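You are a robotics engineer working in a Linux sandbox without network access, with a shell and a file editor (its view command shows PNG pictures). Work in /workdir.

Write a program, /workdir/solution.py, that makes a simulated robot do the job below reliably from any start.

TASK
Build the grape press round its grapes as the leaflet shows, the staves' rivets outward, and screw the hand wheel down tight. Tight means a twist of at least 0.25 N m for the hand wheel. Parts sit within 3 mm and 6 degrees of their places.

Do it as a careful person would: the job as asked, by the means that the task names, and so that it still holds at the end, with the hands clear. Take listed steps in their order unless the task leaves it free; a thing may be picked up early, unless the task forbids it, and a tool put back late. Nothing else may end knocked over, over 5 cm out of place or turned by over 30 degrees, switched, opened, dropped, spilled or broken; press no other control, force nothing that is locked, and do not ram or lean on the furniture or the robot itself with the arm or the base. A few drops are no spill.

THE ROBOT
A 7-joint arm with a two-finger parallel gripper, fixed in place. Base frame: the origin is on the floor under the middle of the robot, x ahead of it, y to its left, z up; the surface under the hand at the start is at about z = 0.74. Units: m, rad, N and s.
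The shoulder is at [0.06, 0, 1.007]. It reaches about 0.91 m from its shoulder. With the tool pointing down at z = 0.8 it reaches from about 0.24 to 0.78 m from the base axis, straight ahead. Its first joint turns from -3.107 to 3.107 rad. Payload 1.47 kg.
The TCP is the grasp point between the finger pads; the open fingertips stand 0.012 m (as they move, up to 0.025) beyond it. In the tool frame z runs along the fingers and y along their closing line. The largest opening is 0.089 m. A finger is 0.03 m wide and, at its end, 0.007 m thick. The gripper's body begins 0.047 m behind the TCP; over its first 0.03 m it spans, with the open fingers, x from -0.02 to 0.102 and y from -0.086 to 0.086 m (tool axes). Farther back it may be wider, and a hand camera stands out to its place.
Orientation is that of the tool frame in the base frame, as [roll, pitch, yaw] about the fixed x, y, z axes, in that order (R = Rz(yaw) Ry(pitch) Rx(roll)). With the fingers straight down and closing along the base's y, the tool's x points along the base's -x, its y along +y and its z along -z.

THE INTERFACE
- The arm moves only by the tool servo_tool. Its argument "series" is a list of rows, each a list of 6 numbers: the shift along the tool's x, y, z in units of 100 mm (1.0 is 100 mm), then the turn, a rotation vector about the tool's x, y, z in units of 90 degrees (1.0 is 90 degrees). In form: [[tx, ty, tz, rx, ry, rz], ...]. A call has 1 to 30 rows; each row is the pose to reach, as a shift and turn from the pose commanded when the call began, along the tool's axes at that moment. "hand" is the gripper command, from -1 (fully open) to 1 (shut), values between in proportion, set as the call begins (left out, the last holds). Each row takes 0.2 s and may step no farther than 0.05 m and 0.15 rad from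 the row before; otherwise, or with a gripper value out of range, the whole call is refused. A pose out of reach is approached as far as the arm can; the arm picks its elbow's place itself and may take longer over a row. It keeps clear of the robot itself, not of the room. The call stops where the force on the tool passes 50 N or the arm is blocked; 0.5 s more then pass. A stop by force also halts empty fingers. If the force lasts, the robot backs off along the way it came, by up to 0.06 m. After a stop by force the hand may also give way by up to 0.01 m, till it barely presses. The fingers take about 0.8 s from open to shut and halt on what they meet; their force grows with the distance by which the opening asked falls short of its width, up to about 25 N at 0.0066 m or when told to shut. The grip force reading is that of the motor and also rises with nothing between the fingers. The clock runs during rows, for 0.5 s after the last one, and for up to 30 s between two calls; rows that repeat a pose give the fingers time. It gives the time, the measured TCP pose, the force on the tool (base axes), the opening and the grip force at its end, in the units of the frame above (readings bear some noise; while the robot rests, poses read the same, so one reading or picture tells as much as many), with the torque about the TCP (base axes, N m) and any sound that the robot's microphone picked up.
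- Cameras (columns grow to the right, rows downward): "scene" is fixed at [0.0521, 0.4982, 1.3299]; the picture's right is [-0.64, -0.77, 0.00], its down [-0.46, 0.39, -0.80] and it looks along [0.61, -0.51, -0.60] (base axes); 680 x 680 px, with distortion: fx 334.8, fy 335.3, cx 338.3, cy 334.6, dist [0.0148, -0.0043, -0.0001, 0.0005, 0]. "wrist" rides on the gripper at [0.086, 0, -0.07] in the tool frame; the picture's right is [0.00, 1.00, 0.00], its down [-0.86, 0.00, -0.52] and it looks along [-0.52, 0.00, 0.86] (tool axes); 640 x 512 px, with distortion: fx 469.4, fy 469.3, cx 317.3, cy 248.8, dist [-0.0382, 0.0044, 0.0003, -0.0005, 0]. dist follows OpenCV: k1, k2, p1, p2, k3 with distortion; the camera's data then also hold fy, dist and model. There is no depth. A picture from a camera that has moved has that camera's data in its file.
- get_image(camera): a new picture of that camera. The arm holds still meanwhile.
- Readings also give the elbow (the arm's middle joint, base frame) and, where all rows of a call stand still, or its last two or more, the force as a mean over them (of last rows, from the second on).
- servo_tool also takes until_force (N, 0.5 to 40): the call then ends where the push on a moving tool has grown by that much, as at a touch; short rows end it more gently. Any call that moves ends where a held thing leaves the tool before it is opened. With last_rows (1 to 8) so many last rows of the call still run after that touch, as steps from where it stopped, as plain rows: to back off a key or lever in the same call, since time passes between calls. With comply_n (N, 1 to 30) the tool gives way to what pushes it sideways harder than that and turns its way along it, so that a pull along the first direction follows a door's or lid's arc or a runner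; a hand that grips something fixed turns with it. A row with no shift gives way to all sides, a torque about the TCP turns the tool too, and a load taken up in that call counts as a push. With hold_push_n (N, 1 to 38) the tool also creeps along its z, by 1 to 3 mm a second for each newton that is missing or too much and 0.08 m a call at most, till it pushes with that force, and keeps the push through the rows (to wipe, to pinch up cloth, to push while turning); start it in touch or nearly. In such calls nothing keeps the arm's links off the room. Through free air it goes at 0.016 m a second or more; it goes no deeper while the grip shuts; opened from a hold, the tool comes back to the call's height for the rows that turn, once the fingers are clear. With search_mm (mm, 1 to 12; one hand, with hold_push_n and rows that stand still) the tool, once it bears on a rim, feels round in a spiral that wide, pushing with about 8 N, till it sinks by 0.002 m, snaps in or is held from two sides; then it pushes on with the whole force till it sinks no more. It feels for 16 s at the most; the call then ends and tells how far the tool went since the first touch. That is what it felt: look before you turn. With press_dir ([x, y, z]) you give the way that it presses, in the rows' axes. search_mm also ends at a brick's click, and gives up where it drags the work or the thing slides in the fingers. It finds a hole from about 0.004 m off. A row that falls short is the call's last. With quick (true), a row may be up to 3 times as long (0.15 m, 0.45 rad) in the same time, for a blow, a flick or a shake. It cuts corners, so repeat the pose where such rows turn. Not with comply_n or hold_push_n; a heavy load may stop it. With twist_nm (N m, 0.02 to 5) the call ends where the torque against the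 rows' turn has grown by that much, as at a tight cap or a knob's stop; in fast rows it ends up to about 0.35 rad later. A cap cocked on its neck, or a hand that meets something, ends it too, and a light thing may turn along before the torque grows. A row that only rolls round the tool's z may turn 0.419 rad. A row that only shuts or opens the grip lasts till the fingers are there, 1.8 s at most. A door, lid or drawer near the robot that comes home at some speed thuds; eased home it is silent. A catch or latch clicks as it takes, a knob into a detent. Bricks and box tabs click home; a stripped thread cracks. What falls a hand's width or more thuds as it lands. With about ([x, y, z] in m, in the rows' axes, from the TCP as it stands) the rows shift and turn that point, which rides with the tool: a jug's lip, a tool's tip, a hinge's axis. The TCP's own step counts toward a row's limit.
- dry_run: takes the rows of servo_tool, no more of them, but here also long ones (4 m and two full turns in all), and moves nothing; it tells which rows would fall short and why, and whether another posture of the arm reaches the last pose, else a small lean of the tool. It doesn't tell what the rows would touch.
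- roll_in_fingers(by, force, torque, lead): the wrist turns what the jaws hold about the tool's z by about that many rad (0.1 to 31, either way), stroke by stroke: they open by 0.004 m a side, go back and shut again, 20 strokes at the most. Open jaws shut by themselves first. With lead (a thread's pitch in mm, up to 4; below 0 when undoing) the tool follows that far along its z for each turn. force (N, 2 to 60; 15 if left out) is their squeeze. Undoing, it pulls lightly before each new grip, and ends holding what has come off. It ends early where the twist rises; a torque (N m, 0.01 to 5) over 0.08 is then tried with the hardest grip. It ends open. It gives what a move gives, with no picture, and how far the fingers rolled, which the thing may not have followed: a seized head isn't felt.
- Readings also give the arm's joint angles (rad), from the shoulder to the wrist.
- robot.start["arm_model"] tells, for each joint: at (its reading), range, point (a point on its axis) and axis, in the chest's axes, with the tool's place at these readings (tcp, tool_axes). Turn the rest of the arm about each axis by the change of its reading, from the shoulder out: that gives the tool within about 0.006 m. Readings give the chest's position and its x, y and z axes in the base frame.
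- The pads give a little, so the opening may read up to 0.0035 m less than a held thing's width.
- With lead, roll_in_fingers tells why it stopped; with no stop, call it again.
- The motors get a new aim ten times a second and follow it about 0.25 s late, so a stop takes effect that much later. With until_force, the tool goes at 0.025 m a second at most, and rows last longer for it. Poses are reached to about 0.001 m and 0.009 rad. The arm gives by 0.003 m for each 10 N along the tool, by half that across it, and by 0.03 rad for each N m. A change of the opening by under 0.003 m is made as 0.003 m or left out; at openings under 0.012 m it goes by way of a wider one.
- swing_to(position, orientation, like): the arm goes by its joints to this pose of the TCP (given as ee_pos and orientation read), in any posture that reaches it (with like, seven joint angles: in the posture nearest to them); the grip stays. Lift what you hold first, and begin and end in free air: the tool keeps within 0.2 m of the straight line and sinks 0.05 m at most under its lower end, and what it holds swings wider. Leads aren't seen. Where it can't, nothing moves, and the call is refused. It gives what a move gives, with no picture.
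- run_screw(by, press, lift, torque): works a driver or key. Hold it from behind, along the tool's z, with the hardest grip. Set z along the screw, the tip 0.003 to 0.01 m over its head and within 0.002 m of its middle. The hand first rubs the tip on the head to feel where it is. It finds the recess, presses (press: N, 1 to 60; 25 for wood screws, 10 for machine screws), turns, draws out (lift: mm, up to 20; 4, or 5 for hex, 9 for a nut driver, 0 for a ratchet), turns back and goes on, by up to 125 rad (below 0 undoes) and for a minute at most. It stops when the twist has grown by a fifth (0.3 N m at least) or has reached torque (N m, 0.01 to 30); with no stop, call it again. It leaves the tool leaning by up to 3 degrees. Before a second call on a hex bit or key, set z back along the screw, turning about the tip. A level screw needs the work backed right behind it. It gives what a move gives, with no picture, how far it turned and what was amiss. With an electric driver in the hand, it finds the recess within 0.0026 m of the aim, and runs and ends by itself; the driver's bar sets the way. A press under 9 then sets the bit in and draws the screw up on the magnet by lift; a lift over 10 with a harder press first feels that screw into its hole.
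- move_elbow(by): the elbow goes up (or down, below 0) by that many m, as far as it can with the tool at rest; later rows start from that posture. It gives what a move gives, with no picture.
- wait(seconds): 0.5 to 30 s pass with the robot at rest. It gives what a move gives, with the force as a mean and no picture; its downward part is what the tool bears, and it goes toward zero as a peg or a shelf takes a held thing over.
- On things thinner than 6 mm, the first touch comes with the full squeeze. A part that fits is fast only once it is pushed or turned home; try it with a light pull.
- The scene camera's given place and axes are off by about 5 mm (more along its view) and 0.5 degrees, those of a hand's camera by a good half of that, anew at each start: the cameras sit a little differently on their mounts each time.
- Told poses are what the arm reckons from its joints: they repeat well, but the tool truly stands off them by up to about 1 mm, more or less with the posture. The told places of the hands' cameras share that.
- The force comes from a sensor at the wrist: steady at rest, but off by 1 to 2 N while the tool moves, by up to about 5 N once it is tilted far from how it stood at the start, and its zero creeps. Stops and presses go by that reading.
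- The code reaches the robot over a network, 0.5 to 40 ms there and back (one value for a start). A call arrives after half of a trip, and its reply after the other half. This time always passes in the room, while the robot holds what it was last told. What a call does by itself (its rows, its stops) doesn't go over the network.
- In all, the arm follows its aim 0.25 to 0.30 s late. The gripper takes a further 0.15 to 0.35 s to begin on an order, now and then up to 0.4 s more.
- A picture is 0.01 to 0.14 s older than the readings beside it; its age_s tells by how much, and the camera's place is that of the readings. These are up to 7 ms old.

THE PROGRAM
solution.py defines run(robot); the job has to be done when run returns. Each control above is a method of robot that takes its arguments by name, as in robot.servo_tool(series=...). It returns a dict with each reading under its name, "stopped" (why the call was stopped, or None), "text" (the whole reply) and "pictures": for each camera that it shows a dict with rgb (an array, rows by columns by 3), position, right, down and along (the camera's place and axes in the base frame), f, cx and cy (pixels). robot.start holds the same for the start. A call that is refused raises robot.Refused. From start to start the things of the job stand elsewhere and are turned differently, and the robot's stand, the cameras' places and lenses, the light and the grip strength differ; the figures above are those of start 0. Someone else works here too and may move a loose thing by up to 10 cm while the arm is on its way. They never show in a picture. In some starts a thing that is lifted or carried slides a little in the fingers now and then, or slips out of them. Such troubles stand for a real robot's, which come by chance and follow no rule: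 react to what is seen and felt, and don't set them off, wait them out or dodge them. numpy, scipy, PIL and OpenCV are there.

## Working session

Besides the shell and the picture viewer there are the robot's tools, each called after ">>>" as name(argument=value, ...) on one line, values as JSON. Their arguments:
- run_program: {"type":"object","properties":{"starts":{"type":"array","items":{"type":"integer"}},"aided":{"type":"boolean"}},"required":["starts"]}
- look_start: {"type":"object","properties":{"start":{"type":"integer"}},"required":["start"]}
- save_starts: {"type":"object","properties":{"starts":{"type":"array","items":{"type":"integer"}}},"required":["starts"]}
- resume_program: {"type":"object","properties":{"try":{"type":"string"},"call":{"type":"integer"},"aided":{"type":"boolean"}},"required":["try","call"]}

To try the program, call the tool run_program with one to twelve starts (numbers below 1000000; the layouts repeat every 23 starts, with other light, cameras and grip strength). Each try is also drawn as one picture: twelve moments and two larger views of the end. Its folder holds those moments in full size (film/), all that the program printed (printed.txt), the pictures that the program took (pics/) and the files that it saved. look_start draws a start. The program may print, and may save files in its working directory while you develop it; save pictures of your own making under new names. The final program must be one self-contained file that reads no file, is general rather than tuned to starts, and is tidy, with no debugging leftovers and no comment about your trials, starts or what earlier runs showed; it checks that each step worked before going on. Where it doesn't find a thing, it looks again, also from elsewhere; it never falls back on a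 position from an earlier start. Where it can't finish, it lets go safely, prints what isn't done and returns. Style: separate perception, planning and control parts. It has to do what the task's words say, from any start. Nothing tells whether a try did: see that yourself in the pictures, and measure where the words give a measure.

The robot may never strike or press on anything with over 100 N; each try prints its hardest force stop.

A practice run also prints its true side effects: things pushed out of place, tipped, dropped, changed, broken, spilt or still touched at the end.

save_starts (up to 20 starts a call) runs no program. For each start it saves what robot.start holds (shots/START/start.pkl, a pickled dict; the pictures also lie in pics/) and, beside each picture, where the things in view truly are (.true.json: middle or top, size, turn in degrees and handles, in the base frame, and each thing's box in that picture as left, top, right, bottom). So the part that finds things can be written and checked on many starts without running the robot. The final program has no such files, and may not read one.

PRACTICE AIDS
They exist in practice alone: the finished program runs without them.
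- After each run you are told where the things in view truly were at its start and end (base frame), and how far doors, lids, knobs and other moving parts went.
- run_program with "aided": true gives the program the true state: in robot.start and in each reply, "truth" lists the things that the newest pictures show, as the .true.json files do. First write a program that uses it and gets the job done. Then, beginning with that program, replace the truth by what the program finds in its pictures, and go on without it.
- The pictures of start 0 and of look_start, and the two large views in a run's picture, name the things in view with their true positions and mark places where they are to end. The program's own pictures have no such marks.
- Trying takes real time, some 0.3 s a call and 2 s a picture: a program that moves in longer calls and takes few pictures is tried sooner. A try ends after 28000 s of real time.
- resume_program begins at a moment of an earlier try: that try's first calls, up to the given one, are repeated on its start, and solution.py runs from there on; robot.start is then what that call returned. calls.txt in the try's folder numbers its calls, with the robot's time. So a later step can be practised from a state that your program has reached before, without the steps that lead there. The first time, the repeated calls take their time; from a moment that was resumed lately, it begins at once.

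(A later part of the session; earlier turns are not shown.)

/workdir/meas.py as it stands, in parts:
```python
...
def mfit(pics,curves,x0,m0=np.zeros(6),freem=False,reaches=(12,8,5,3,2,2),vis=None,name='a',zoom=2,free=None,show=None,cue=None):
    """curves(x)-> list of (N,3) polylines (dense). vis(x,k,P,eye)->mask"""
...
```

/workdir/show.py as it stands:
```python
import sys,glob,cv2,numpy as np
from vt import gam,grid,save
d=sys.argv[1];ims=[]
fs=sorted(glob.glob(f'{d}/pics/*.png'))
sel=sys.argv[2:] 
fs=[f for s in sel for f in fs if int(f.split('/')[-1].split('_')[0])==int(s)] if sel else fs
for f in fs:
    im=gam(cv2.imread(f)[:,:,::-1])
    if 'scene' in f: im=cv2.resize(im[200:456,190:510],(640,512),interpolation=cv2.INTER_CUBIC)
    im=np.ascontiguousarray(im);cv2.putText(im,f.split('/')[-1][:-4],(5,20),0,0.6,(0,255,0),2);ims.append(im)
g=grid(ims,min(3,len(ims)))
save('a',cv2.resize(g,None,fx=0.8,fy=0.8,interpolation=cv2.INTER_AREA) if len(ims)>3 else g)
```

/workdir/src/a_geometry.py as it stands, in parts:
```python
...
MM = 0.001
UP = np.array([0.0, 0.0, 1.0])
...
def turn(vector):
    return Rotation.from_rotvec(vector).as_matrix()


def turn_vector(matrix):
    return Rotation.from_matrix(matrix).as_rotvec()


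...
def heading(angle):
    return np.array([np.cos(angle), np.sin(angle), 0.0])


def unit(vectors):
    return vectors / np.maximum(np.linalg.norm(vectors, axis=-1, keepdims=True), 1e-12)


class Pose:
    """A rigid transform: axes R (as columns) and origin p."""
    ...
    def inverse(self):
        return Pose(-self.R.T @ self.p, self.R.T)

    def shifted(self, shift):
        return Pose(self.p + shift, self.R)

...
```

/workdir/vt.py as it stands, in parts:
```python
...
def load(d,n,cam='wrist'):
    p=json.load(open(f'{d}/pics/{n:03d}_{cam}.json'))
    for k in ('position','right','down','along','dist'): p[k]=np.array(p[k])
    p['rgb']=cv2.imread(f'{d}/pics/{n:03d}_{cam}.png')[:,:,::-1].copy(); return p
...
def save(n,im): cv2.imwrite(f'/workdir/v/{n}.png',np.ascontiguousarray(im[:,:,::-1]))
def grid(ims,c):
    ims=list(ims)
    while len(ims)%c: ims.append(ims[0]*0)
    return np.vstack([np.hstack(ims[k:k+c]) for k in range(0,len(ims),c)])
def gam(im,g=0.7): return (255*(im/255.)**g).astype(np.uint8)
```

>>> run_program(starts=[0], aided=true)

```text
start 0: the program ran to its end; ended at 129 s after 37 calls; force stops 0; side effects: none; picture: runs/013_start0/film.png
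truly, at the start (base frame, m): oak stave middle [0.591, 0.344, 0.807], turned 85.0 degrees; oak stave middle [0.586, 0.294, 0.807], turned 85.0 degrees; oak stave middle [0.581, 0.244, 0.807], turned 85.0 degrees; oak stave middle [0.648, 0.339, 0.807], turned 85.0 degrees; oak stave middle [0.644, 0.289, 0.807], turned 85.0 degrees; oak stave middle [0.639, 0.239, 0.807], turned 85.0 degrees; oak stave middle [0.589, -0.093, 0.807], turned -107.0 degrees; oak stave middle [0.575, -0.141, 0.807], turned -107.0 degrees; oak stave middle [0.561, -0.189, 0.807], turned -107.0 degrees; oak stave middle [0.645, -0.11, 0.807], turned -107.0 degrees; oak stave middle [0.631, -0.158, 0.807], turned -107.0 degrees; oak stave middle [0.616, -0.206, 0.807], turned -107.0 degrees; press hoop middle [0.414, 0.199, 0.748], turned 106.0 degrees; half plate middle [0.374, -0.05, 0.758], turned 41.0 degrees; dark block middle [0.564, -0.414, 0.752], turned 132.0 degrees; half plate middle [0.449, -0.195, 0.758], turned -177.0 degrees
truly, at the end (base frame, m): oak stave middle [0.591, 0.344, 0.807], turned 85.0 degrees; oak stave middle [0.586, 0.294, 0.807], turned 85.0 degrees; oak stave middle [0.581, 0.244, 0.807], turned 85.0 degrees; oak stave middle [0.648, 0.339, 0.807], turned 85.0 degrees; oak stave middle [0.644, 0.289, 0.807], turned 85.0 degrees; oak stave middle [0.639, 0.239, 0.807], turned 85.0 degrees; oak stave middle [0.589, -0.093, 0.807], turned -107.0 degrees; oak stave middle [0.575, -0.141, 0.807], turned -107.0 degrees; oak stave middle [0.561, -0.189, 0.807], turned -107.0 degrees; oak stave middle [0.645, -0.11, 0.807], turned -107.0 degrees; oak stave middle [0.631, -0.158, 0.807], turned -107.0 degrees; oak stave middle [0.616, -0.206, 0.807], turned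 -107.0 degrees; press hoop middle [0.414, 0.199, 0.748], turned 106.0 degrees; half plate middle [0.374, -0.05, 0.758], turned 41.0 degrees; dark block middle [0.564, -0.414, 0.752], turned 132.0 degrees; half plate middle [0.449, -0.195, 0.758], turned -177.0 degrees
6 -0.2] [-2.  1.  2.] None [0.668, 0.199, 0.131, 1.646, -0.026, 1.3, 0.213] 32.5 F [-0.2, 0.2, -2.1] [-0.03, -0.02, 0.0] 0.052 24.5
go [0.5501 0.0488 1.02  ] err [0.1 0.2 1.1] [ 2. -3.  4.] None [0.281, 0.045, -0.187, 1.833, 0.01, 1.26, 0.089] 34.9 F [-0.2, 0.1, -1.7] [0.0, -0.03, 0.0] 0.052 25.1
go [0.5501 0.0488 0.9753] err [ 0.2 -0.5  0.8] [ 1. -3.  4.] None [0.278, 0.07, -0.183, 1.936, 0.014, 1.134, 0.084] 35.8 F [-0.2, 0.2, -1.7] [-0.02, -0.02, -0.01] 0.052 24.5
go [0.5497 0.0492 0.9753] err [-0.   0.5  0.4] [ 1. -3.  4.] None [0.279, 0.068, -0.182, 1.937, 0.014, 1.134, 0.087] 36.6 F [0.1, 0.3, -1.3] [-0.03, 0.02, 0.0] 0.052 24.9
go [0.55   0.0483 0.9753] err [-0.  -0.   1.2] [ 1. -3.  4.] None [0.278, 0.068, -0.183, 1.936, 0.014, 1.134, 0.084] 37.3 F [-0.3, 0.2, -1.3] [-0.01, -0.03, 0.0] 0.052 24.3
go [0.55   0.0488 0.9753] err [ 0.1 -0.4  0.5] [ 1. -3.  4.] None [0.278, 0.068, -0.183, 1.937, 0.014, 1.133, 0.084] 38.0 F [-0.1, 0.4, -1.4] [-0.06, 0.0, 0.01] 0.052 25.0
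go [0.55   0.0488 0.9503] err [ 0.1  0.  13.2] [ 1. -3.  4.] stopped in row 16: the force on the tool changed by as much as was asked; the commanded pose now lies on the row's line, as far along as the tool got [0.276, 0.079, -0.182, 1.96, 0.016, 1.101, 0.084] 41.9 F [0.0, -0.1, -1.5] [0.02, 0.02, 0.0] 0.052 24.6 stopped in row 16: the force on the tool changed by as much as was asked; the commanded pose now lies on the row's line, as far along as the tool got
{'stopped': None, 'time': 70.9, 'ee_pos': [0.5498, 0.0499, 0.9626], 'orientation': [-3.141, 0.002, -0.005], 'force': [0.1, -0.2, 0.6], 'mean force': [0.04, -0.03, 0.61], 'ft_torque': [0.03, 0.01, 0.0], 'grip_width': 0.0652, 'grasp_force': 0.1, 'joint angles': [0.182, 0.082, -0.082, 1.957, 0.009, 1.105, 0.099], 'fingers rolled': 6.283, 'strokes': 4}
{'stopped': None, 'time': 100.0, 'ee_pos': [0.5499, 0.0502, 0.9607], 'orientation': [3.14, 0.0, -0.003], 'force': [0.2, 0.0, 0.5], 'mean force': [0.2, -0.02, 0.47], 'ft_torque': [0.01, 0.04, -0.02], 'grip_width': 0.0652, 'grasp_force': 0.1, 'joint angles': [0.129, 0.082, -0.026, 1.962, 0.0, 1.098, 0.105], 'fingers rolled': 6.283, 'strokes': 4}
{'stopped': None, 'time': 129.4, 'ee_pos': [0.5495, 0.05, 0.9593], 'orientation': [-3.136, 0.009, 0.002], 'force': [0.2, -0.2, 0.3], 'mean force': [0.14, -0.19, 0.32], 'ft_torque': [0.04, 0.04, -0.01], 'grip_width': 0.0652, 'grasp_force': 0.1, 'joint angles': [0.094, 0.087, 0.005, 1.957, 0.007, 1.105, 0.094], 'fingers rolled': 6.283, 'strokes': 4}
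```

```bash
cd /workdir && python3 show.py runs/013_start0 $(ls runs/013_start0/pics | grep -E '^[0-9].*wrist.png' | cut -c1-3 | tail -6); python3 - <<'E'
from meas import *
import glob
m0=np.load('m0.npy');d='runs/013_start0'
ns=[int(f.split('/')[-1][:3]) for f in sorted(glob.glob(d+'/pics/[0-9]*wrist.png'))][-4:]
for n in ns:
  ps=[load(d,n)]
  def cur(x):
    a=np.linspace(0,2*np.pi,37);r=0.0064
    return [np.column_stack([.55006+x[1]+r*np.cos(a),.04878+x[2]+r*np.sin(a),a*0+x[0]])]
  mfit(ps,cur,[.9595,0,0],m0,name='b',free=[0,2],reaches=(16,12,8,5,3,2))
E
```

```text
n 39 mad 0.519 x(mm) [960.18   0.     0.07] mount [-2.21  2.6  -1.5  -1.41 10.62 -3.52]
n 42 mad 0.504 x(mm) [956.62   0.     0.83] mount [-2.21  2.6  -1.5  -1.41 10.62 -3.52]
n 42 mad 0.471 x(mm) [955.09   0.     1.  ] mount [-2.21  2.6  -1.5  -1.41 10.62 -3.52]
n 10 mad 0.189 x(mm) [957.23   0.    -0.42] mount [-2.21  2.6  -1.5  -1.41 10.62 -3.52]
```

View /workdir/v/a.png

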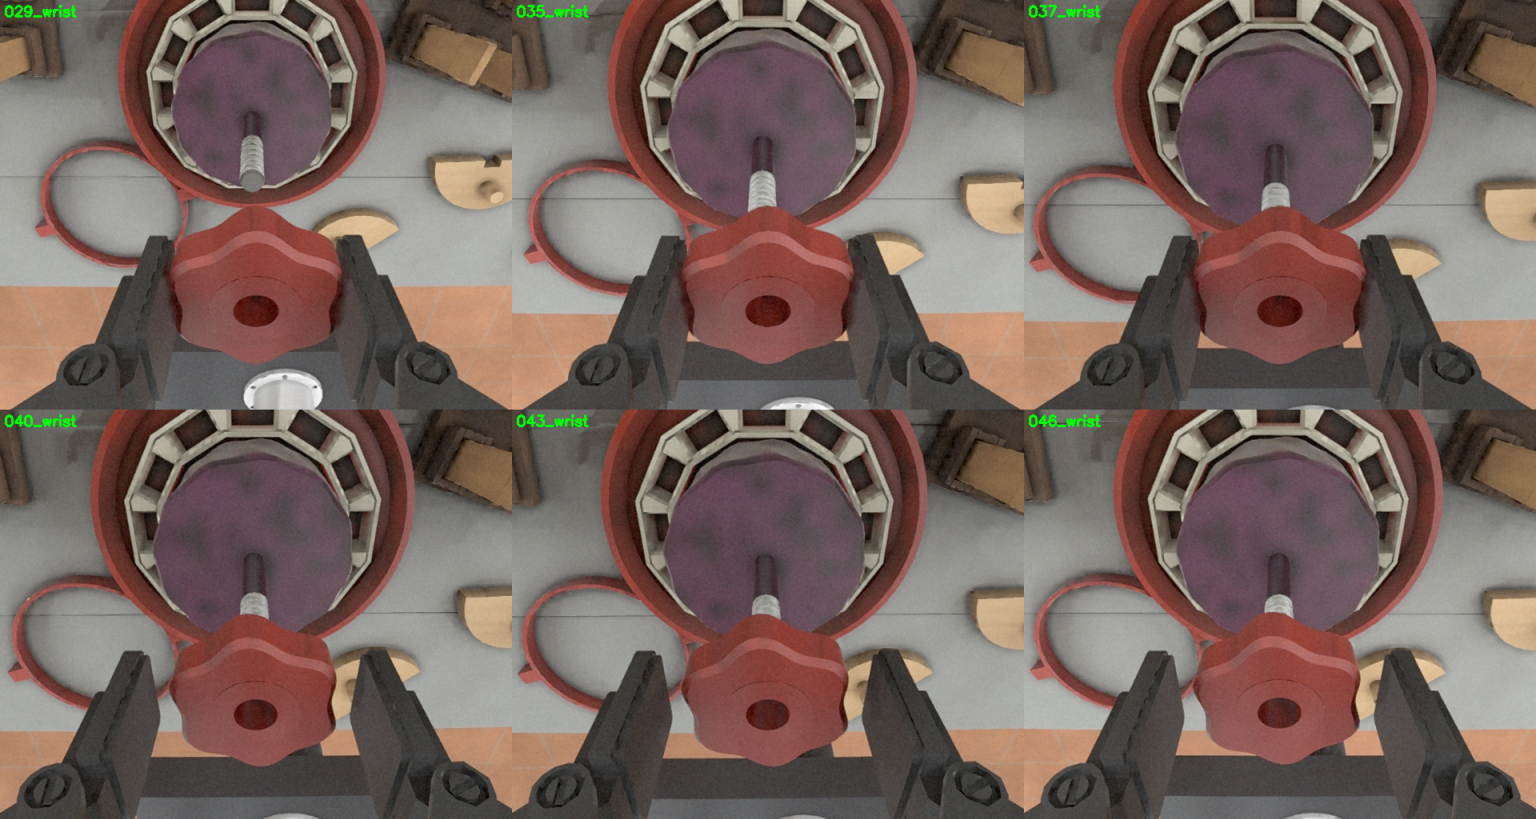

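```bash
cd /workdir
python3 - <<'E'
import pickle,json,numpy as np
from vt import *
for s in range(23):
    st=pickle.load(open(f'shots/{s}/start.pkl','rb'))
    t=json.load(open(f'shots/{s}/pics/000_scene.true.json'))
    w=st['pictures']['wrist']
    print(s,st['ee_pos'],st['orientation'],st['chest position'],np.round(st['chest axes'][0],3),min(x['foot_top_z'][0] for x in t),round(w['f']),round(w['cx']),round(w['cy']),w['rgb'].shape,np.median(w['rgb'].reshape(-1,3),0),st['grip_width'])
print(w.keys(),st.keys())
d='runs/010_start0'
a=[load('runs/009_start0',438)]+[load(d,n) for n in (440,444)]
save('a',grid([gam(p['rgb'])[150:,150:490] for p in a],3))
E
```

```text
Traceback (most recent call last):
  File "<stdin>", line 7, in <module>
  File "<stdin>", line 7, in <genexpr>
TypeError: string indices must be integers, not 'str'
```

View /workdir/v/a.png

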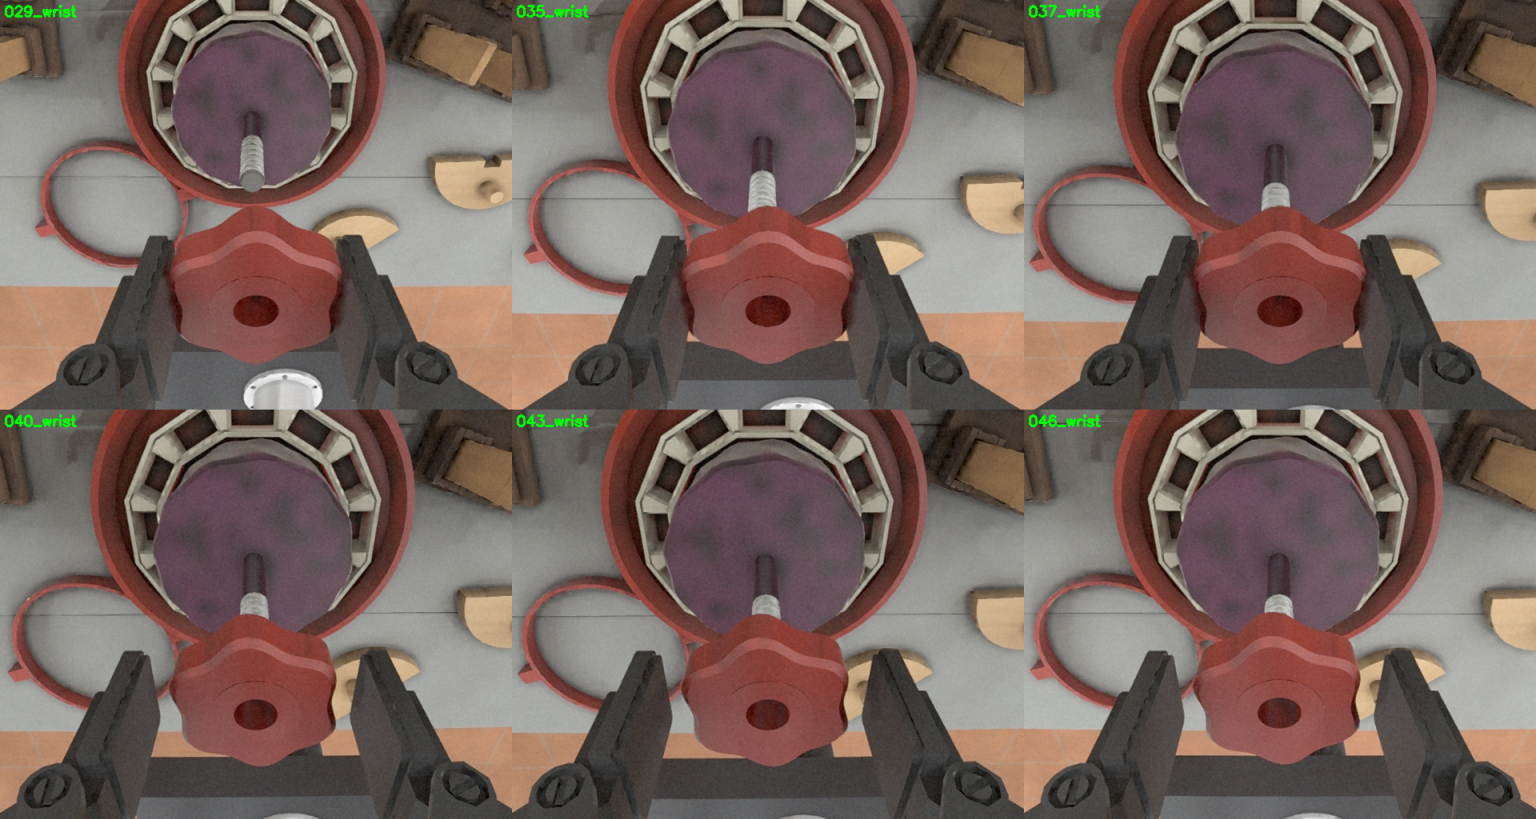

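```bash
cd /workdir && python3 - <<'E'
import pickle,json,numpy as np
from vt import *
for s in range(23):
    st=pickle.load(open(f'shots/{s}/start.pkl','rb'))
    t=json.load(open(f'shots/{s}/pics/000_scene.true.json'))['things']
    w=st['pictures']['wrist']
    print(s,st['ee_pos'],st['orientation'],st['chest position'],min(x['foot_top_z'][0] for x in t),round(w['f']),round(w['cx']),round(w['cy']),np.median(w['rgb'].reshape(-1,3),0),st['grip_width'])
print(w.keys(),st.keys())
d='runs/010_start0'
a=[load('runs/009_start0',438)]+[load(d,n) for n in (440,444)]
save('c',grid([gam(p['rgb'])[150:,150:490] for p in a],3))
E
```

```text
0 [0.3798, 0.0957, 1.1285] [-3.142, 0.0, 3.142] [-0.0, -0.0001, 1.0069] 0.74 469 317 249 [120. 115. 108.] 0.0887
1 [0.3671, 0.3877, 1.0887] [3.141, 0.0, 3.141] [0.0001, -0.0002, 1.0068] 0.74 469 317 249 [118. 113. 110.] 0.0887
2 [0.4732, 0.2473, 1.1343] [3.142, -0.002, -3.141] [-0.0001, -0.0001, 1.0071] 0.74 469 317 249 [140. 132. 126.] 0.0887
3 [0.4584, -0.1114, 1.0933] [3.141, 0.0, 3.141] [0.0, 0.0, 1.007] 0.74 469 317 249 [103.  90.  84.] 0.0888
4 [0.1759, 0.3555, 1.0765] [3.142, 0.0, -3.14] [0.0, -0.0001, 1.007] 0.74 469 317 249 [100.  73.  64.] 0.0888
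5 [0.4347, -0.1322, 1.1168] [3.14, 0.002, -3.141] [-0.0002, -0.0, 1.0069] 0.74 469 317 249 [159. 158. 158.] 0.0889
6 [0.3903, 0.0245, 1.0716] [3.141, -0.002, -3.141] [0.0001, -0.0, 1.0069] 0.74 469 317 249 [115. 110. 107.] 0.0888
7 [0.3815, -0.0869, 1.1189] [3.141, -0.002, -3.14] [-0.0002, 0.0, 1.0069] 0.74 469 317 249 [124. 117. 113.] 0.0888
8 [0.4077, -0.1009, 1.1008] [-3.141, -0.002, -3.14] [-0.0, -0.0001, 1.0071] 0.74 469 317 249 [116. 113. 111.] 0.0888
9 [0.3648, 0.0537, 1.1295] [-3.141, -0.002, 3.141] [-0.0002, -0.0001, 1.0069] 0.74 469 317 249 [129. 120. 114.] 0.0888
10 [0.4242, 0.0637, 1.1304] [-3.14, 0.001, 3.141] [-0.0001, -0.0001, 1.0069] 0.74 469 317 249 [82. 76. 72.] 0.0887
11 [0.3632, 0.2867, 1.1459] [-3.141, 0.0, -3.142] [0.0001, -0.0, 1.0071] 0.74 469 317 249 [135. 125. 119.] 0.0887
12 [0.3792, -0.3743, 1.0729] [-3.14, 0.002, -3.141] [-0.0001, -0.0001, 1.007] 0.74 469 317 249 [121. 112. 106.] 0.0888
13 [0.394, 0.3602, 1.0979] [-3.142, 0.0, -3.14] [-0.0003, 0.0, 1.0071] 0.74 469 317 249 [123. 122. 120.] 0.0888
14 [0.4344, 0.0091, 1.1152] [-3.14, 0.004, 3.14] [0.0, -0.0, 1.0071] 0.74 469 317 249 [140. 131. 123.] 0.0888
15 [0.3348, -0.3195, 1.1548] [3.14, 0.0, -3.14] [-0.0001, -0.0, 1.0069] 0.74 469 317 249 [114. 114. 110.] 0.0887
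16 [0.3635, -0.0391, 1.1682] [3.141, -0.002, 3.14] [-0.0001, 0.0, 1.0068] 0.74 469 317 249 [139. 129. 124.] 0.0888
17 [0.4235, -0.1114, 1.1127] [-3.142, 0.0, -3.14] [-0.0, -0.0001, 1.0072] 0.74 469 317 249 [138. 143. 148.] 0.0888
18 [0.3875, -0.1973, 1.1658] [3.142, 0.0, -3.141] [-0.0, 0.0001, 1.007] 0.74 469 317 249 [135. 131. 133.] 0.0889
19 [0.364, -0.1354, 1.1734] [3.14, 0.0, -3.142] [0.0, -0.0, 1.0069] 0.74 469 317 249 [147. 140. 129.] 0.0887
20 [0.4074, -0.1257, 1.1117] [-3.139, 0.004, -3.14] [0.0001, 0.0001, 1.0069] 0.74 469 317 249 [164. 158. 151.] 0.0887
21 [0.3036, 0.3029, 1.1586] [3.141, 0.0, 3.142] [0.0, 0.0, 1.0069] 0.74 469 317 249 [116.  93.  84.] 0.0888
22 [0.2909, -0.2886, 1.1221] [3.14, 0.0, -3.14] [-0.0001, -0.0, 1.007] 0.74 469 317 249 [201. 191. 182.] 0.0889
dict_keys(['position', 'right', 'down', 'along', 'f', 'cx', 'cy', 'fy', 'dist', 'model', 'age_s', 'rgb']) dict_keys(['stopped', 'text', 'time', 'ee_pos', 'orientation', 'force', 'ft_torque', 'grip_width', 'grasp_force', 'joint angles', 'elbow', 'chest position', 'chest axes', 'pictures', 'arm_model'])
```

View /workdir/v/c.png

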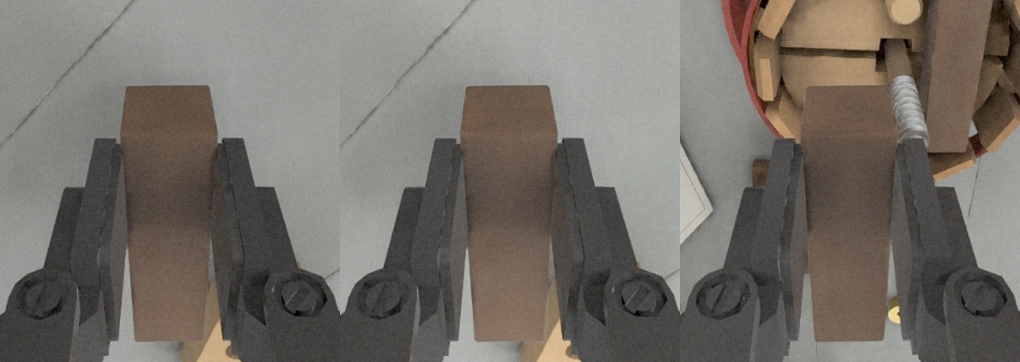

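```bash
cd /workdir && cat > src/d_kinematics.py <<'E'


# ======================================================================================
# Planning: the arm's reach
# ======================================================================================

SHOULDER = np.array([0.06, 0.0, 0.0])
CAMERA_MOUNT = Pose((0.0863, 0.0, -0.0706),
                    np.column_stack([(0, 1, 0), (-0.856, 0, -0.517), (-0.517, 0, 0.856)]))


def tool_axes(bearing, pitch=0.0):
    """Fingers down, the camera on the side of bearing; pitch swings the fingers that way."""
    down = np.column_stack([heading(bearing), heading(bearing - np.pi / 2), -UP])
    return down @ turn((0, pitch, 0))


def azimuth(point):
    return float(np.arctan2(point[1] - SHOULDER[1], point[0] - SHOULDER[0]))


def to_polar(pose):
    """A tool pose as azimuth, radius, height, two leans and the wrist's roll."""
    angle = azimuth(pose.p)
    axes = turn(-UP * angle) @ pose.R
    lean = unit(np.cross(-UP, axes[:, 2])) * np.arccos(np.clip(-axes[2, 2], -1, 1))
    roll = Pose(R=turn(-lean) @ axes).yaw
    return np.array([angle, np.hypot(*(pose.p - SHOULDER)[:2]), pose.p[2], *lean[:2], roll])


def from_polar(polar):
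    angle, radius, height, lean_x, lean_y, roll = polar
    return Pose(SHOULDER + heading(angle) * radius + UP * height,
                turn(UP * angle) @ turn((lean_x, lean_y, 0)) @ tool_axes(roll))


def straight(start, goal, step):
    """Poses along a straight line, without the first."""
    shift, swing = goal.p - start.p, turn_vector(goal.R @ start.R.T)
    count = int(np.ceil(max(np.linalg.norm(shift) / step, np.linalg.norm(swing) / 0.12, 1)))
    return [Pose(start.p + shift * s, turn(swing * s) @ start.R)
            for s in np.arange(1, count + 1) / count]


def arc(start, goal, step):
    """Poses round the robot's axis, so that the wrist never rolls through its stop."""
    first, last = to_polar(start), to_polar(goal)
    change = last - first
    length = np.linalg.norm(change[:3] * (max(first[1], last[1]), 1, 1))
    swing = abs(change[0] + change[5]) + np.linalg.norm(change[3:5]) * (1 + abs(change[0]))
    count = int(np.ceil(max(length / step, swing / 0.13, 1)))
    return [from_polar(first + change * s) for s in np.arange(1, count + 1) / count]


class Kinematics:
    """The arm's joints, with the elbow kept up."""

    MOVING = [0, 1, 3, 4, 5, 6]
    SPARE_REACH = 6 * MM

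    def __init__(self, start):
        model = start["arm_model"]
        chest = Pose(start["chest position"], np.array(start["chest axes"]).T)
        self.zero = np.array(model["at"])
        self.points = chest(model["point"])
        self.axes = unit(np.array(model["axis"]) @ chest.R.T)
        self.tool = chest * Pose(model["tcp"], np.array(model["tool_axes"]).T)
        self.low, self.high = (np.array(model["range"]) + (0.1, -0.1)).T

    def forward(self, joints):
        """The tool's pose and its Jacobian."""
        link, points, axes = Pose(), [], []
        turns = turn(self.axes * (joints - self.zero)[:, None])
        for point, axis, rotation in zip(self.points, self.axes, turns):
            points.append(link(point))
            axes.append(link.R @ axis)
            link = link * Pose(point - rotation @ point, rotation)
        tool = link * self.tool
        return tool, np.hstack([np.cross(axes, tool.p - points), axes]).T

    def solve(self, pose):
        """Joint angles that reach the pose with a little to spare, or None."""
        polar = to_polar(pose)
        goal = pose.shifted(heading(polar[0]) * self.SPARE_REACH)
        joints = np.array([polar[0], 0.3, 0.0, 1.5, 0.0, 1.0, -polar[5]])
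        weights = np.array([1, 1, 1, 0.3, 0.3, 0.3])
        for _ in range(25):
            tool, jacobian = self.forward(joints)
            error = np.r_[goal.p - tool.p, turn_vector(goal.R @ tool.R.T)] * weights
            if np.linalg.norm(error) < 0.5 * MM:
                return joints
            jacobian = jacobian[:, self.MOVING] * weights[:, None]
            change = jacobian.T @ np.linalg.solve(jacobian @ jacobian.T + 1e-4 * np.eye(6), error)
            joints[self.MOVING] += change * min(1.0, 0.4 / np.abs(change).max())
            joints = np.clip(joints, self.low, self.high)
        return None
E
python3 - <<'E'
import pickle,time
exec(open('src/a_geometry.py').read()+open('src/d_kinematics.py').read())
np.set_printoptions(precision=3,suppress=True,linewidth=150)
k=Kinematics(pickle.load(open('shots/3/start.pkl','rb')))
for pitch in (0,0.3,0.5,0.8):
  for z in (0.77,0.9,1.0,1.1,1.2):
    rs=[r for r in np.arange(0.15,0.95,0.01) if k.solve(Pose((0.06+r,0,z),tool_axes(0,pitch))) is not None]
    print(pitch,z,round(rs[0],2),round(rs[-1],2),len(rs),k.solve(Pose((0.06+rs[-1],0,z),tool_axes(0,pitch))),k.solve(Pose((0.06+rs[0],0,z),tool_axes(0,pitch))))
t=time.time();[k.solve(Pose((0.6,0,.9),tool_axes(1,.2))) for i in range(20)];print((time.time()-t)/20)
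t=time.time();[k.solve(Pose((0.9,0,.9),tool_axes(1,.2))) for i in range(20)];print((time.time()-t)/20)
p=Pose((.5,.2,.9),turn((.2,.1,0))@tool_axes(2.5,.3));q=from_polar(to_polar(p));print(q.p-p.p,np.abs(q.R-p.R).max())
E
```

```text
0 0.77 0.24 0.71 48 [-0.     1.199  0.     0.731 -0.     1.212  0.   ] [-0.    -0.291  0.     3.036 -0.     0.396  0.   ]
0 0.9 0.16 0.7 55 [-0.     1.054  0.     0.623 -0.     1.464  0.   ] [ 0.    -1.248  0.     3.05  -0.     1.339  0.001]
0 1.0 0.15 0.67 53 [-0.     0.906  0.     0.598 -0.     1.637  0.   ] [ 0.    -1.231  0.     2.758 -0.     1.615  0.001]
0 1.1 0.15 0.62 48 [-0.     0.745  0.     0.575 -0.     1.821  0.   ] [ 0.    -1.084  0.     2.417 -0.     1.809  0.001]
0 1.2 0.15 0.54 40 [-0.     0.503  0.     0.655 -0.     1.983  0.   ] [ 0.    -0.899  0.     2.029 -0.     2.011  0.001]
0.3 0.77 0.31 0.78 48 [-0.     1.26   0.     0.716 -0.     0.866  0.   ] [-0.001 -0.089  0.     3.03  -0.001 -0.1    0.001]
0.3 0.9 0.27 0.78 52 [-0.     1.204  0.     0.447 -0.     1.19   0.   ] [-0.    -0.925  0.     3.043 -0.     0.723  0.001]
0.3 1.0 0.15 0.75 61 [-0.     0.937  0.     0.642 -0.     1.263  0.   ] [ 0.001 -1.633  0.     2.914 -0.     1.56   0.001]
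0.3 1.1 0.15 0.71 57 [-0.     0.826  0.     0.539 -0.     1.477  0.   ] [ 0.001 -1.383  0.     2.571 -0.     1.653  0.001]
0.3 1.2 0.15 0.64 50 [-0.     0.584  0.     0.636 -0.     1.621  0.   ] [ 0.001 -1.153  0.     2.196 -0.     1.798  0.001]
0.5 0.77 0.34 0.82 49 [-0.     1.339  0.     0.665 -0.     0.638  0.   ] [ 0.     0.108  0.     3.035  0.001 -0.501 -0.   ]
0.5 0.9 0.33 0.82 50 [-0.     1.162  0.     0.617 -0.     0.862  0.   ] [-0.    -0.695  0.     3.045 -0.001  0.291  0.001]
0.5 1.0 0.16 0.8 65 [-0.     0.994  0.     0.636 -0.     1.011  0.   ] [ 0.002 -1.9    0.     3.023 -0.001  1.518  0.002]
0.5 1.1 0.15 0.76 62 [-0.     0.795  0.     0.694 -0.     1.152  0.   ] [ 0.002 -1.602  0.     2.682 -0.001  1.561  0.002]
0.5 1.2 0.15 0.71 57 [-0.     0.741  0.     0.475 -0.     1.426  0.   ] [ 0.002 -1.333  0.     2.322 -0.001  1.653  0.002]
0.8 0.77 0.34 0.86 53 [-0.     1.491  0.     0.563 -0.001  0.287  0.001] [ 0.     0.554  0.     3.049  0.001 -1.26   0.   ]
0.8 0.9 0.39 0.87 49 [-0.     1.27   0.     0.598 -0.001  0.473  0.   ] [ 0.001 -0.311  0.     3.049  0.002 -0.397 -0.001]
0.8 1.0 0.35 0.86 52 [-0.     1.11   0.     0.606 -0.     0.625  0.   ] [-0.    -0.963  0.     3.045 -0.001  0.259  0.001]
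0.8 1.1 0.17 0.83 67 [-0.     0.895  0.     0.704 -0.     0.743  0.   ] [ 0.004 -1.903  0.     2.878 -0.003  1.366  0.004]
0.8 1.2 0.15 0.79 65 [-0.     0.777  0.     0.613 -0.     0.952  0.   ] [-0.001 -1.621  0.     2.526  0.     1.437 -0.   ]
0.0007457137107849121
0.00443040132522583
[0. 0. 0.] 3.885780586188048e-16
```

```bash
cd /workdir && cat > src/f_control.py <<'E'


# ======================================================================================
# Control
# ======================================================================================

class Setback(Exception):
    """A step didn't work; it may be tried again."""


class Slipped(Setback):
    """The part has left the fingers."""


class Arm:
    """Motions of the tool, each reckoned from the pose that the arm reads."""

    def __init__(self, robot):
        self.robot = robot
        self.reading = robot.start
        self.holding = False

    @property
    def pose(self):
        axes = Rotation.from_euler("xyz", self.reading["orientation"]).as_matrix()
        return Pose(self.reading["ee_pos"], axes)

    @property
    def opening(self):
        return self.reading["grip_width"]

    @property
    def force(self):
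        return np.array(self.reading.get("mean force", self.reading["force"]))

    def call(self, control, **arguments):
        """Runs one control and returns why it stopped, or None."""
        try:
            self.reading = getattr(self.robot, control)(**arguments)
        except self.robot.Refused as refusal:
            raise Setback(f"{control} was refused: {refusal}") from None
        stop = self.reading["stopped"]
        if self.holding and ("left the tool" in (stop or "") or self.opening < 2 * MM):
            self.holding = False
            raise Slipped("the part left the fingers")
        return stop

    def follow(self, poses, opening=None, **options):
        """Runs through the poses and returns why it stopped early, or None."""
        if opening is not None:
            options["hand"] = float(np.clip(1 - 2 * opening / FULL_OPENING, -1, 1))
        poses = list(poses)
        while poses:
            origin, rows = self.pose.inverse(), []
            while poses and len(rows) < 30:
                step = origin * poses[0]
                swing = turn_vector(step.R)
                if rows and np.linalg.norm(swing) > 2.8:
                    break
                rows.append(np.r_[step.p * 10, swing / (np.pi / 2)].tolist())
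                target = poses.pop(0)
            stop = self.call("servo_tool", series=rows, **options)
            if not stop and np.linalg.norm(self.pose.p - target.p) > 8 * MM:
                stop = "the pose wasn't reached"
            if stop:
                return stop
        return None

    def travel(self, poses, opening=None):
        """Runs through free air and comes to rest."""
        stop = self.follow(poses + poses[-1:], opening)
        if stop:
            raise Setback(stop)

    def move(self, goal, step=30 * MM, opening=None):
        self.travel(straight(self.pose, goal, step), opening)

    def settle(self, goal, point=(0, 0, 0), within=0.5 * MM):
        """Brings a point that rides with the tool exactly to its place."""
        for _ in range(4):
            error = goal(point) - self.pose(point)
            if np.linalg.norm(error[:2]) < within and abs(error[2]) < 2 * within:
                return
            self.move(self.pose.shifted(error))

    def touch(self, goal, force, step=3 * MM):
        """Moves until the force has grown that much; tells whether it did."""
        return self.follow(straight(self.pose, goal, step), until_force=force) is not None

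    def set_fingers(self, opening):
        self.holding = False
        self.follow([self.pose] * 3, opening)

    def swing(self, goal, joints):
        self.call("swing_to", position=goal.p.tolist(), like=joints.tolist(),
                  orientation=Rotation.from_matrix(goal.R).as_euler("xyz").tolist())

    def raise_elbow(self):
        if abs(self.reading["joint angles"][2]) > 0.6:
            self.call("move_elbow", by=0.2)

    def picture(self):
        return self.robot.get_image(camera="wrist")["pictures"]["wrist"]
E
cat > /tmp/collect.py <<'E'
FULL_OPENING=0.0887
import json
def aim(target,distance,R):
    cam=Pose(R=R)*CAMERA_MOUNT
    return Pose(np.array(target)-cam.R[:,2]*distance-cam.p,R)
def run(robot):
    arm=Arm(robot);kin=Kinematics(robot.start);T=[];pics=[]
    def pic(tag):
        r=robot.get_image(camera='wrist');T.append(dict(tag=tag,truth=r.get('truth'),ee=arm.reading['ee_pos'],o=arm.reading['orientation'],q=arm.reading['joint angles'],w=arm.opening));pics.append(r['pictures']['wrist']);print(tag,arm.reading['joint angles'],arm.reading['time'])
    azs=[-0.9,-0.45,0,0.45,0.9]
    if arm.pose.p[1]>0: azs=azs[::-1]
    for i,a in enumerate(azs):
        g=Pose(SHOULDER+heading(a)*0.53+UP*1.17,tool_axes(a,0.45))
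        if i==0: arm.swing(g,kin.solve(g));arm.move(g,opening=FULL_OPENING)
        else: arm.travel(arc(arm.pose,g,0.045))
        pic('survey')
    p=pics[2];im=cv2.GaussianBlur(p['rgb'].astype(np.float32),(0,0),3)
    s=(np.minimum(im[...,0],im[...,2])-im[...,1])/(im.sum(2)+20);s=cv2.GaussianBlur(s,(0,0),20);v,u=np.unravel_index(s.argmax(),s.shape)
    ray=np.array(p['along'])+np.array(p['right'])*(u-p['cx'])/p['f']+np.array(p['down'])*(v-p['cy'])/p['fy']
    c=np.array(p['position'])+ray*(0.84-p['position'][2])/ray[2];print('press',c);c[2]=0.80;az=azimuth(c)
    for roll,pitch,d in ((0,0.5,0.34),(1.6,0.0,0.36),(2.4,0.2,0.34),(0,-0.05,0.36),(-2.4,0.2,0.34),(-1.6,0.0,0.36)):
        g=aim(c,d,tool_axes(az+roll,pitch));print(g.p,kin.solve(g));arm.travel(arc(arm.pose,g,0.045));pic('press')
    arm.call('move_elbow',by=0.2);print('elbow',arm.reading['text'])
    st=np.array([t['centre'] for t in robot.start['truth'] if 'stave' in t['name']])
    for side in (-1,1):
        k=st[(st[:,1]-c[1])*side>0]
        if len(k)==0: continue
        m=k.mean(0);az=azimuth(m)
        for roll,pitch in ((0.5*side,0.3),):
            g=aim(m,0.3,tool_axes(az+roll,pitch));arm.travel(arc(arm.pose,g,0.045));pic('rack')
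    json.dump(T,open('log.json','w'))
E
cat src/a_geometry.py src/d_kinematics.py src/f_control.py /tmp/collect.py > solution.py; cp /tmp/collect.py collect.py
```

```text
(no output)
```

>>> run_program(starts=[23,24], aided=true)

```text
start 23: the program ran to its end; ended at 42 s after 28 calls; force stops 0; side effects: none; picture: runs/014_start23/film.png
truly, at the start (base frame, m): oak stave middle [0.591, 0.344, 0.807], turned 85.0 degrees; oak stave middle [0.586, 0.294, 0.807], turned 85.0 degrees; oak stave middle [0.581, 0.244, 0.807], turned 85.0 degrees; oak stave middle [0.648, 0.339, 0.807], turned 85.0 degrees; oak stave middle [0.644, 0.289, 0.807], turned 85.0 degrees; oak stave middle [0.639, 0.239, 0.807], turned 85.0 degrees; oak stave middle [0.589, -0.093, 0.807], turned -107.0 degrees; oak stave middle [0.575, -0.141, 0.807], turned -107.0 degrees; oak stave middle [0.561, -0.189, 0.807], turned -107.0 degrees; oak stave middle [0.645, -0.11, 0.807], turned -107.0 degrees; oak stave middle [0.631, -0.158, 0.807], turned -107.0 degrees; oak stave middle [0.616, -0.206, 0.807], turned -107.0 degrees; press hoop middle [0.414, 0.199, 0.748], turned 106.0 degrees; half plate middle [0.374, -0.05, 0.758], turned 41.0 degrees; dark block middle [0.564, -0.414, 0.752], turned 132.0 degrees; half plate middle [0.449, -0.195, 0.758], turned -177.0 degrees
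truly, at the end (base frame, m): oak stave middle [0.591, 0.344, 0.807], turned 85.0 degrees; oak stave middle [0.586, 0.294, 0.807], turned 85.0 degrees; oak stave middle [0.581, 0.244, 0.807], turned 85.0 degrees; oak stave middle [0.648, 0.339, 0.807], turned 85.0 degrees; oak stave middle [0.644, 0.289, 0.807], turned 85.0 degrees; oak stave middle [0.639, 0.239, 0.807], turned 85.0 degrees; oak stave middle [0.589, -0.093, 0.807], turned -107.0 degrees; oak stave middle [0.575, -0.141, 0.807], turned -107.0 degrees; oak stave middle [0.561, -0.189, 0.807], turned -107.0 degrees; oak stave middle [0.645, -0.11, 0.807], turned -107.0 degrees; oak stave middle [0.631, -0.158, 0.807], turned -107.0 degrees; oak stave middle [0.616, -0.206, 0.807], turned -107.0 degrees; press hoop middle [0.414, 0.199, 0.748], turned 106.0 degrees; half plate middle [0.374, -0.05, 0.758], turned 41.0 degrees; dark block middle [0.564, -0.414, 0.752], turned 132.0 degrees; half plate middle [0.449, -0.195, 0.758], turned -177.0 degrees
survey [-0.93, -0.152, 0.028, 1.791, 0.005, 1.054, -0.002] 4.4
survey [-0.691, -0.161, 0.22, 1.794, 0.044, 1.052, -0.033] 6.6
survey [-0.45, -0.169, 0.403, 1.789, 0.094, 1.059, -0.066] 8.5
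survey [-0.209, -0.19, 0.586, 1.794, 0.147, 1.054, -0.098] 10.5
survey [-0.031, -0.241, 0.806, 1.789, 0.248, 1.072, -0.169] 12.6
press [0.56499916 0.05821085 0.84      ]
[0.53801933 0.05510091 1.0363533 ] [ 1.13983342e-01 -3.06685839e-01  0.00000000e+00  2.34651124e+00
  2.79228272e-04  6.01690720e-01 -6.13835714e-04]
press [-0.346, -0.36, 0.428, 2.353, 0.262, 0.635, -0.19] 15.4
[0.55067803 0.15699818 1.03756   ] [ 3.09030956e-01  1.43807377e-01  0.00000000e+00  1.66444613e+00
 -2.88179190e-05  1.33323121e+00 -1.40541116e+00]
press [-0.14, 0.134, 0.487, 1.693, -0.066, 1.326, -1.356] 19.6
[0.52944357 0.08396272 1.03382281] [ 0.10979577  0.13642821  0.          1.66553039  0.13433729  1.48929467
 -2.42566263]
press [-0.307, 0.12, 0.449, 1.702, 0.084, 1.47, -2.388] 21.9
[0.67583357 0.07098664 1.03227419] [ 1.14145056e-01  6.47964594e-01  0.00000000e+00  9.34345039e-01
 -4.55941366e-05  1.60897378e+00 -3.22688580e-04]
press [0.016, 0.616, 0.173, 0.995, -0.096, 1.588, 0.047] 26.7
[0.53623498 0.02504489 1.03382281] [ 0.11856024  0.13627651  0.          1.66573541 -0.13446227  1.48919527
  2.42514189]
press [0.236, 0.119, -0.126, 1.686, -0.12, 1.489, 2.41] 31.4
[ 0.57352925 -0.04124402  1.03756   ] [-8.07712411e-02  1.43763856e-01  0.00000000e+00  1.66450195e+00
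 -3.08423408e-05  1.33321809e+00  1.40478717e+00]
press [0.072, 0.124, -0.164, 1.691, 0.023, 1.33, 1.388] 33.8
elbow time: 34.7
ee_pos: [0.5731, -0.041, 1.0381]
orientation: [3.141, 0.002, -1.484]
force: [0.1, 0.1, -0.4]
ft_torque: [-0.01, 0.02, -0.01]
grip_width: 0.0887
grasp_force: 0.1
joint angles: [0.072, 0.122, -0.164, 1.691, 0.023, 1.328, 1.388]
elbow: [0.148, -0.0019, 1.291]
out of reach, approached as far as the arm can: row 1
chest position: [0.0, 0.0001, 1.007]
chest axes: [[1.0, 0.0, 0.0], [0.0, 1.0, 0.0], [0.0, 0.0, 1.0]]
rack [-0.033, 0.138, -0.204, 1.852, -0.164, 0.902, 0.621] 37.2
rack [0.206, 0.365, 0.293, 1.557, 0.047, 0.972, -0.536] 41.6

start 24: the program ran to its end; ended at 43 s after 28 calls; force stops 0; side effects: none; picture: runs/014_start24/film.png
truly, at the start (base frame, m): oak stave middle [0.616, 0.283, 0.807], turned 87.0 degrees; oak stave middle [0.613, 0.234, 0.807], turned 87.0 degrees; oak stave middle [0.61, 0.184, 0.807], turned 87.0 degrees; oak stave middle [0.674, 0.28, 0.807], turned 87.0 degrees; oak stave middle [0.671, 0.23, 0.807], turned 87.0 degrees; oak stave middle [0.668, 0.18, 0.807], turned 87.0 degrees; oak stave middle [0.642, -0.196, 0.807], turned -76.0 degrees; oak stave middle [0.654, -0.245, 0.807], turned -76.0 degrees; oak stave middle [0.667, -0.293, 0.807], turned -76.0 degrees; oak stave middle [0.698, -0.182, 0.807], turned -76.0 degrees; oak stave middle [0.711, -0.23, 0.807], turned -76.0 degrees; oak stave middle [0.723, -0.279, 0.807], turned -76.0 degrees; press hoop middle [0.459, 0.271, 0.748], turned -80.0 degrees; half plate middle [0.437, -0.11, 0.758], turned -129.0 degrees; dark block middle [0.56, -0.235, 0.752], turned 134.0 degrees; half plate middle [0.422, -0.274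, 0.758], turned -60.0 degrees
truly, at the end (base frame, m): oak stave middle [0.616, 0.283, 0.807], turned 87.0 degrees; oak stave middle [0.613, 0.234, 0.807], turned 87.0 degrees; oak stave middle [0.61, 0.184, 0.807], turned 87.0 degrees; oak stave middle [0.674, 0.28, 0.807], turned 87.0 degrees; oak stave middle [0.671, 0.23, 0.807], turned 87.0 degrees; oak stave middle [0.668, 0.18, 0.807], turned 87.0 degrees; oak stave middle [0.642, -0.196, 0.807], turned -76.0 degrees; oak stave middle [0.654, -0.245, 0.807], turned -76.0 degrees; oak stave middle [0.667, -0.293, 0.807], turned -76.0 degrees; oak stave middle [0.698, -0.182, 0.807], turned -76.0 degrees; oak stave middle [0.711, -0.23, 0.807], turned -76.0 degrees; oak stave middle [0.723, -0.279, 0.807], turned -76.0 degrees; press hoop middle [0.459, 0.271, 0.748], turned -80.0 degrees; half plate middle [0.437, -0.11, 0.758], turned -129.0 degrees; dark block middle [0.56, -0.235, 0.752], turned 134.0 degrees; half plate middle [0.422, -0.274, 0.758], turned -60.0 degrees
survey [0.853, -0.154, 0.044, 1.787, 0.009, 1.058, -0.007] 4.2
survey [0.618, -0.154, -0.154, 1.789, -0.028, 1.058, 0.019] 6.3
survey [0.466, -0.173, -0.417, 1.792, -0.096, 1.056, 0.065] 8.5
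survey [0.223, -0.195, -0.593, 1.792, -0.161, 1.063, 0.113] 10.5
survey [0.044, -0.236, -0.817, 1.78, -0.25, 1.08, 0.171] 12.6
press [0.59634427 0.01909903 0.84      ]
[0.569203   0.01813254 1.0363533 ] [ 3.46569925e-02 -2.09461779e-01  0.00000000e+00  2.25590724e+00
  3.77238738e-04  5.95141401e-01 -7.30020950e-04]
press [0.449, -0.25, -0.391, 2.274, -0.175, 0.606, 0.124] 15.8
[0.58988063 0.11870954 1.03756   ] [ 2.19551102e-01  2.44074594e-01  0.00000000e+00  1.53310028e+00
  2.44496139e-05  1.36449171e+00 -1.41551758e+00]
press [0.613, 0.241, -0.454, 1.562, 0.105, 1.361, -1.489] 20.0
[0.56293665 0.04758217 1.03382281] [ 0.03001273  0.23869574  0.          1.53232562  0.13404842  1.52016633
 -2.42187962]
press [0.377, 0.234, -0.403, 1.56, 0.22, 1.525, -2.485] 22.3
[0.7078419  0.02306943 1.03227419] None
press [0.216, 0.922, -0.63, 0.536, 0.489, 1.813, -0.133] 27.2
[ 0.56504724 -0.01168821  1.03382281] [ 0.03951683  0.23858904  0.          1.5324687  -0.13408675  1.52005062
  2.42130968]
press [1.079, 0.642, -1.445, 1.545, 0.452, 1.597, 1.99] 32.0
[ 0.59698221 -0.08071893  1.03756   ] [-1.50067333e-01  2.44233816e-01  0.00000000e+00  1.53288603e+00
  2.46680426e-05  1.36454646e+00  1.41486375e+00]
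press [0.78, 0.468, -1.201, 1.536, 0.436, 1.445, 1.121] 34.4
elbow time: 35.5
ee_pos: [0.597, -0.0809, 1.0375]
orientation: [3.138, 0.002, -1.564]
force: [0.1, -0.3, 0.1]
ft_torque: [0.04, 0.0, 0.0]
grip_width: 0.0889
grasp_force: 0.0
joint angles: [0.588, 0.33, -0.892, 1.55, 0.26, 1.391, 1.239]
elbow: [0.1869, 0.036, 1.2741]
out of reach, approached as far as the arm can: row 1
chest position: [0.0, 0.0002, 1.0069]
chest axes: [[1.0, 0.0, 0.0], [0.0, 1.0, 0.0], [0.0, 0.0, 1.0]]
rack [0.18, 0.607, -0.731, 1.335, 0.3, 1.061, 0.351] 38.2
rack [0.51, 0.365, -0.206, 1.543, 0.269, 1.0, -0.67] 42.6
```

```bash
cd /workdir && sed -i 's/^import json/import json\nprint=lambda *a:None/; s/(0,-0.05,0.36)/(0,0.12,0.34)/' collect.py && cat src/a_geometry.py src/d_kinematics.py src/f_control.py collect.py > solution.py
python3 show.py runs/014_start24 $(ls runs/014_start24/pics | grep -E '^[0-9].*wrist.png' | cut -c1-3 | tail -13 | head -12)
```

```text
(no output)
```

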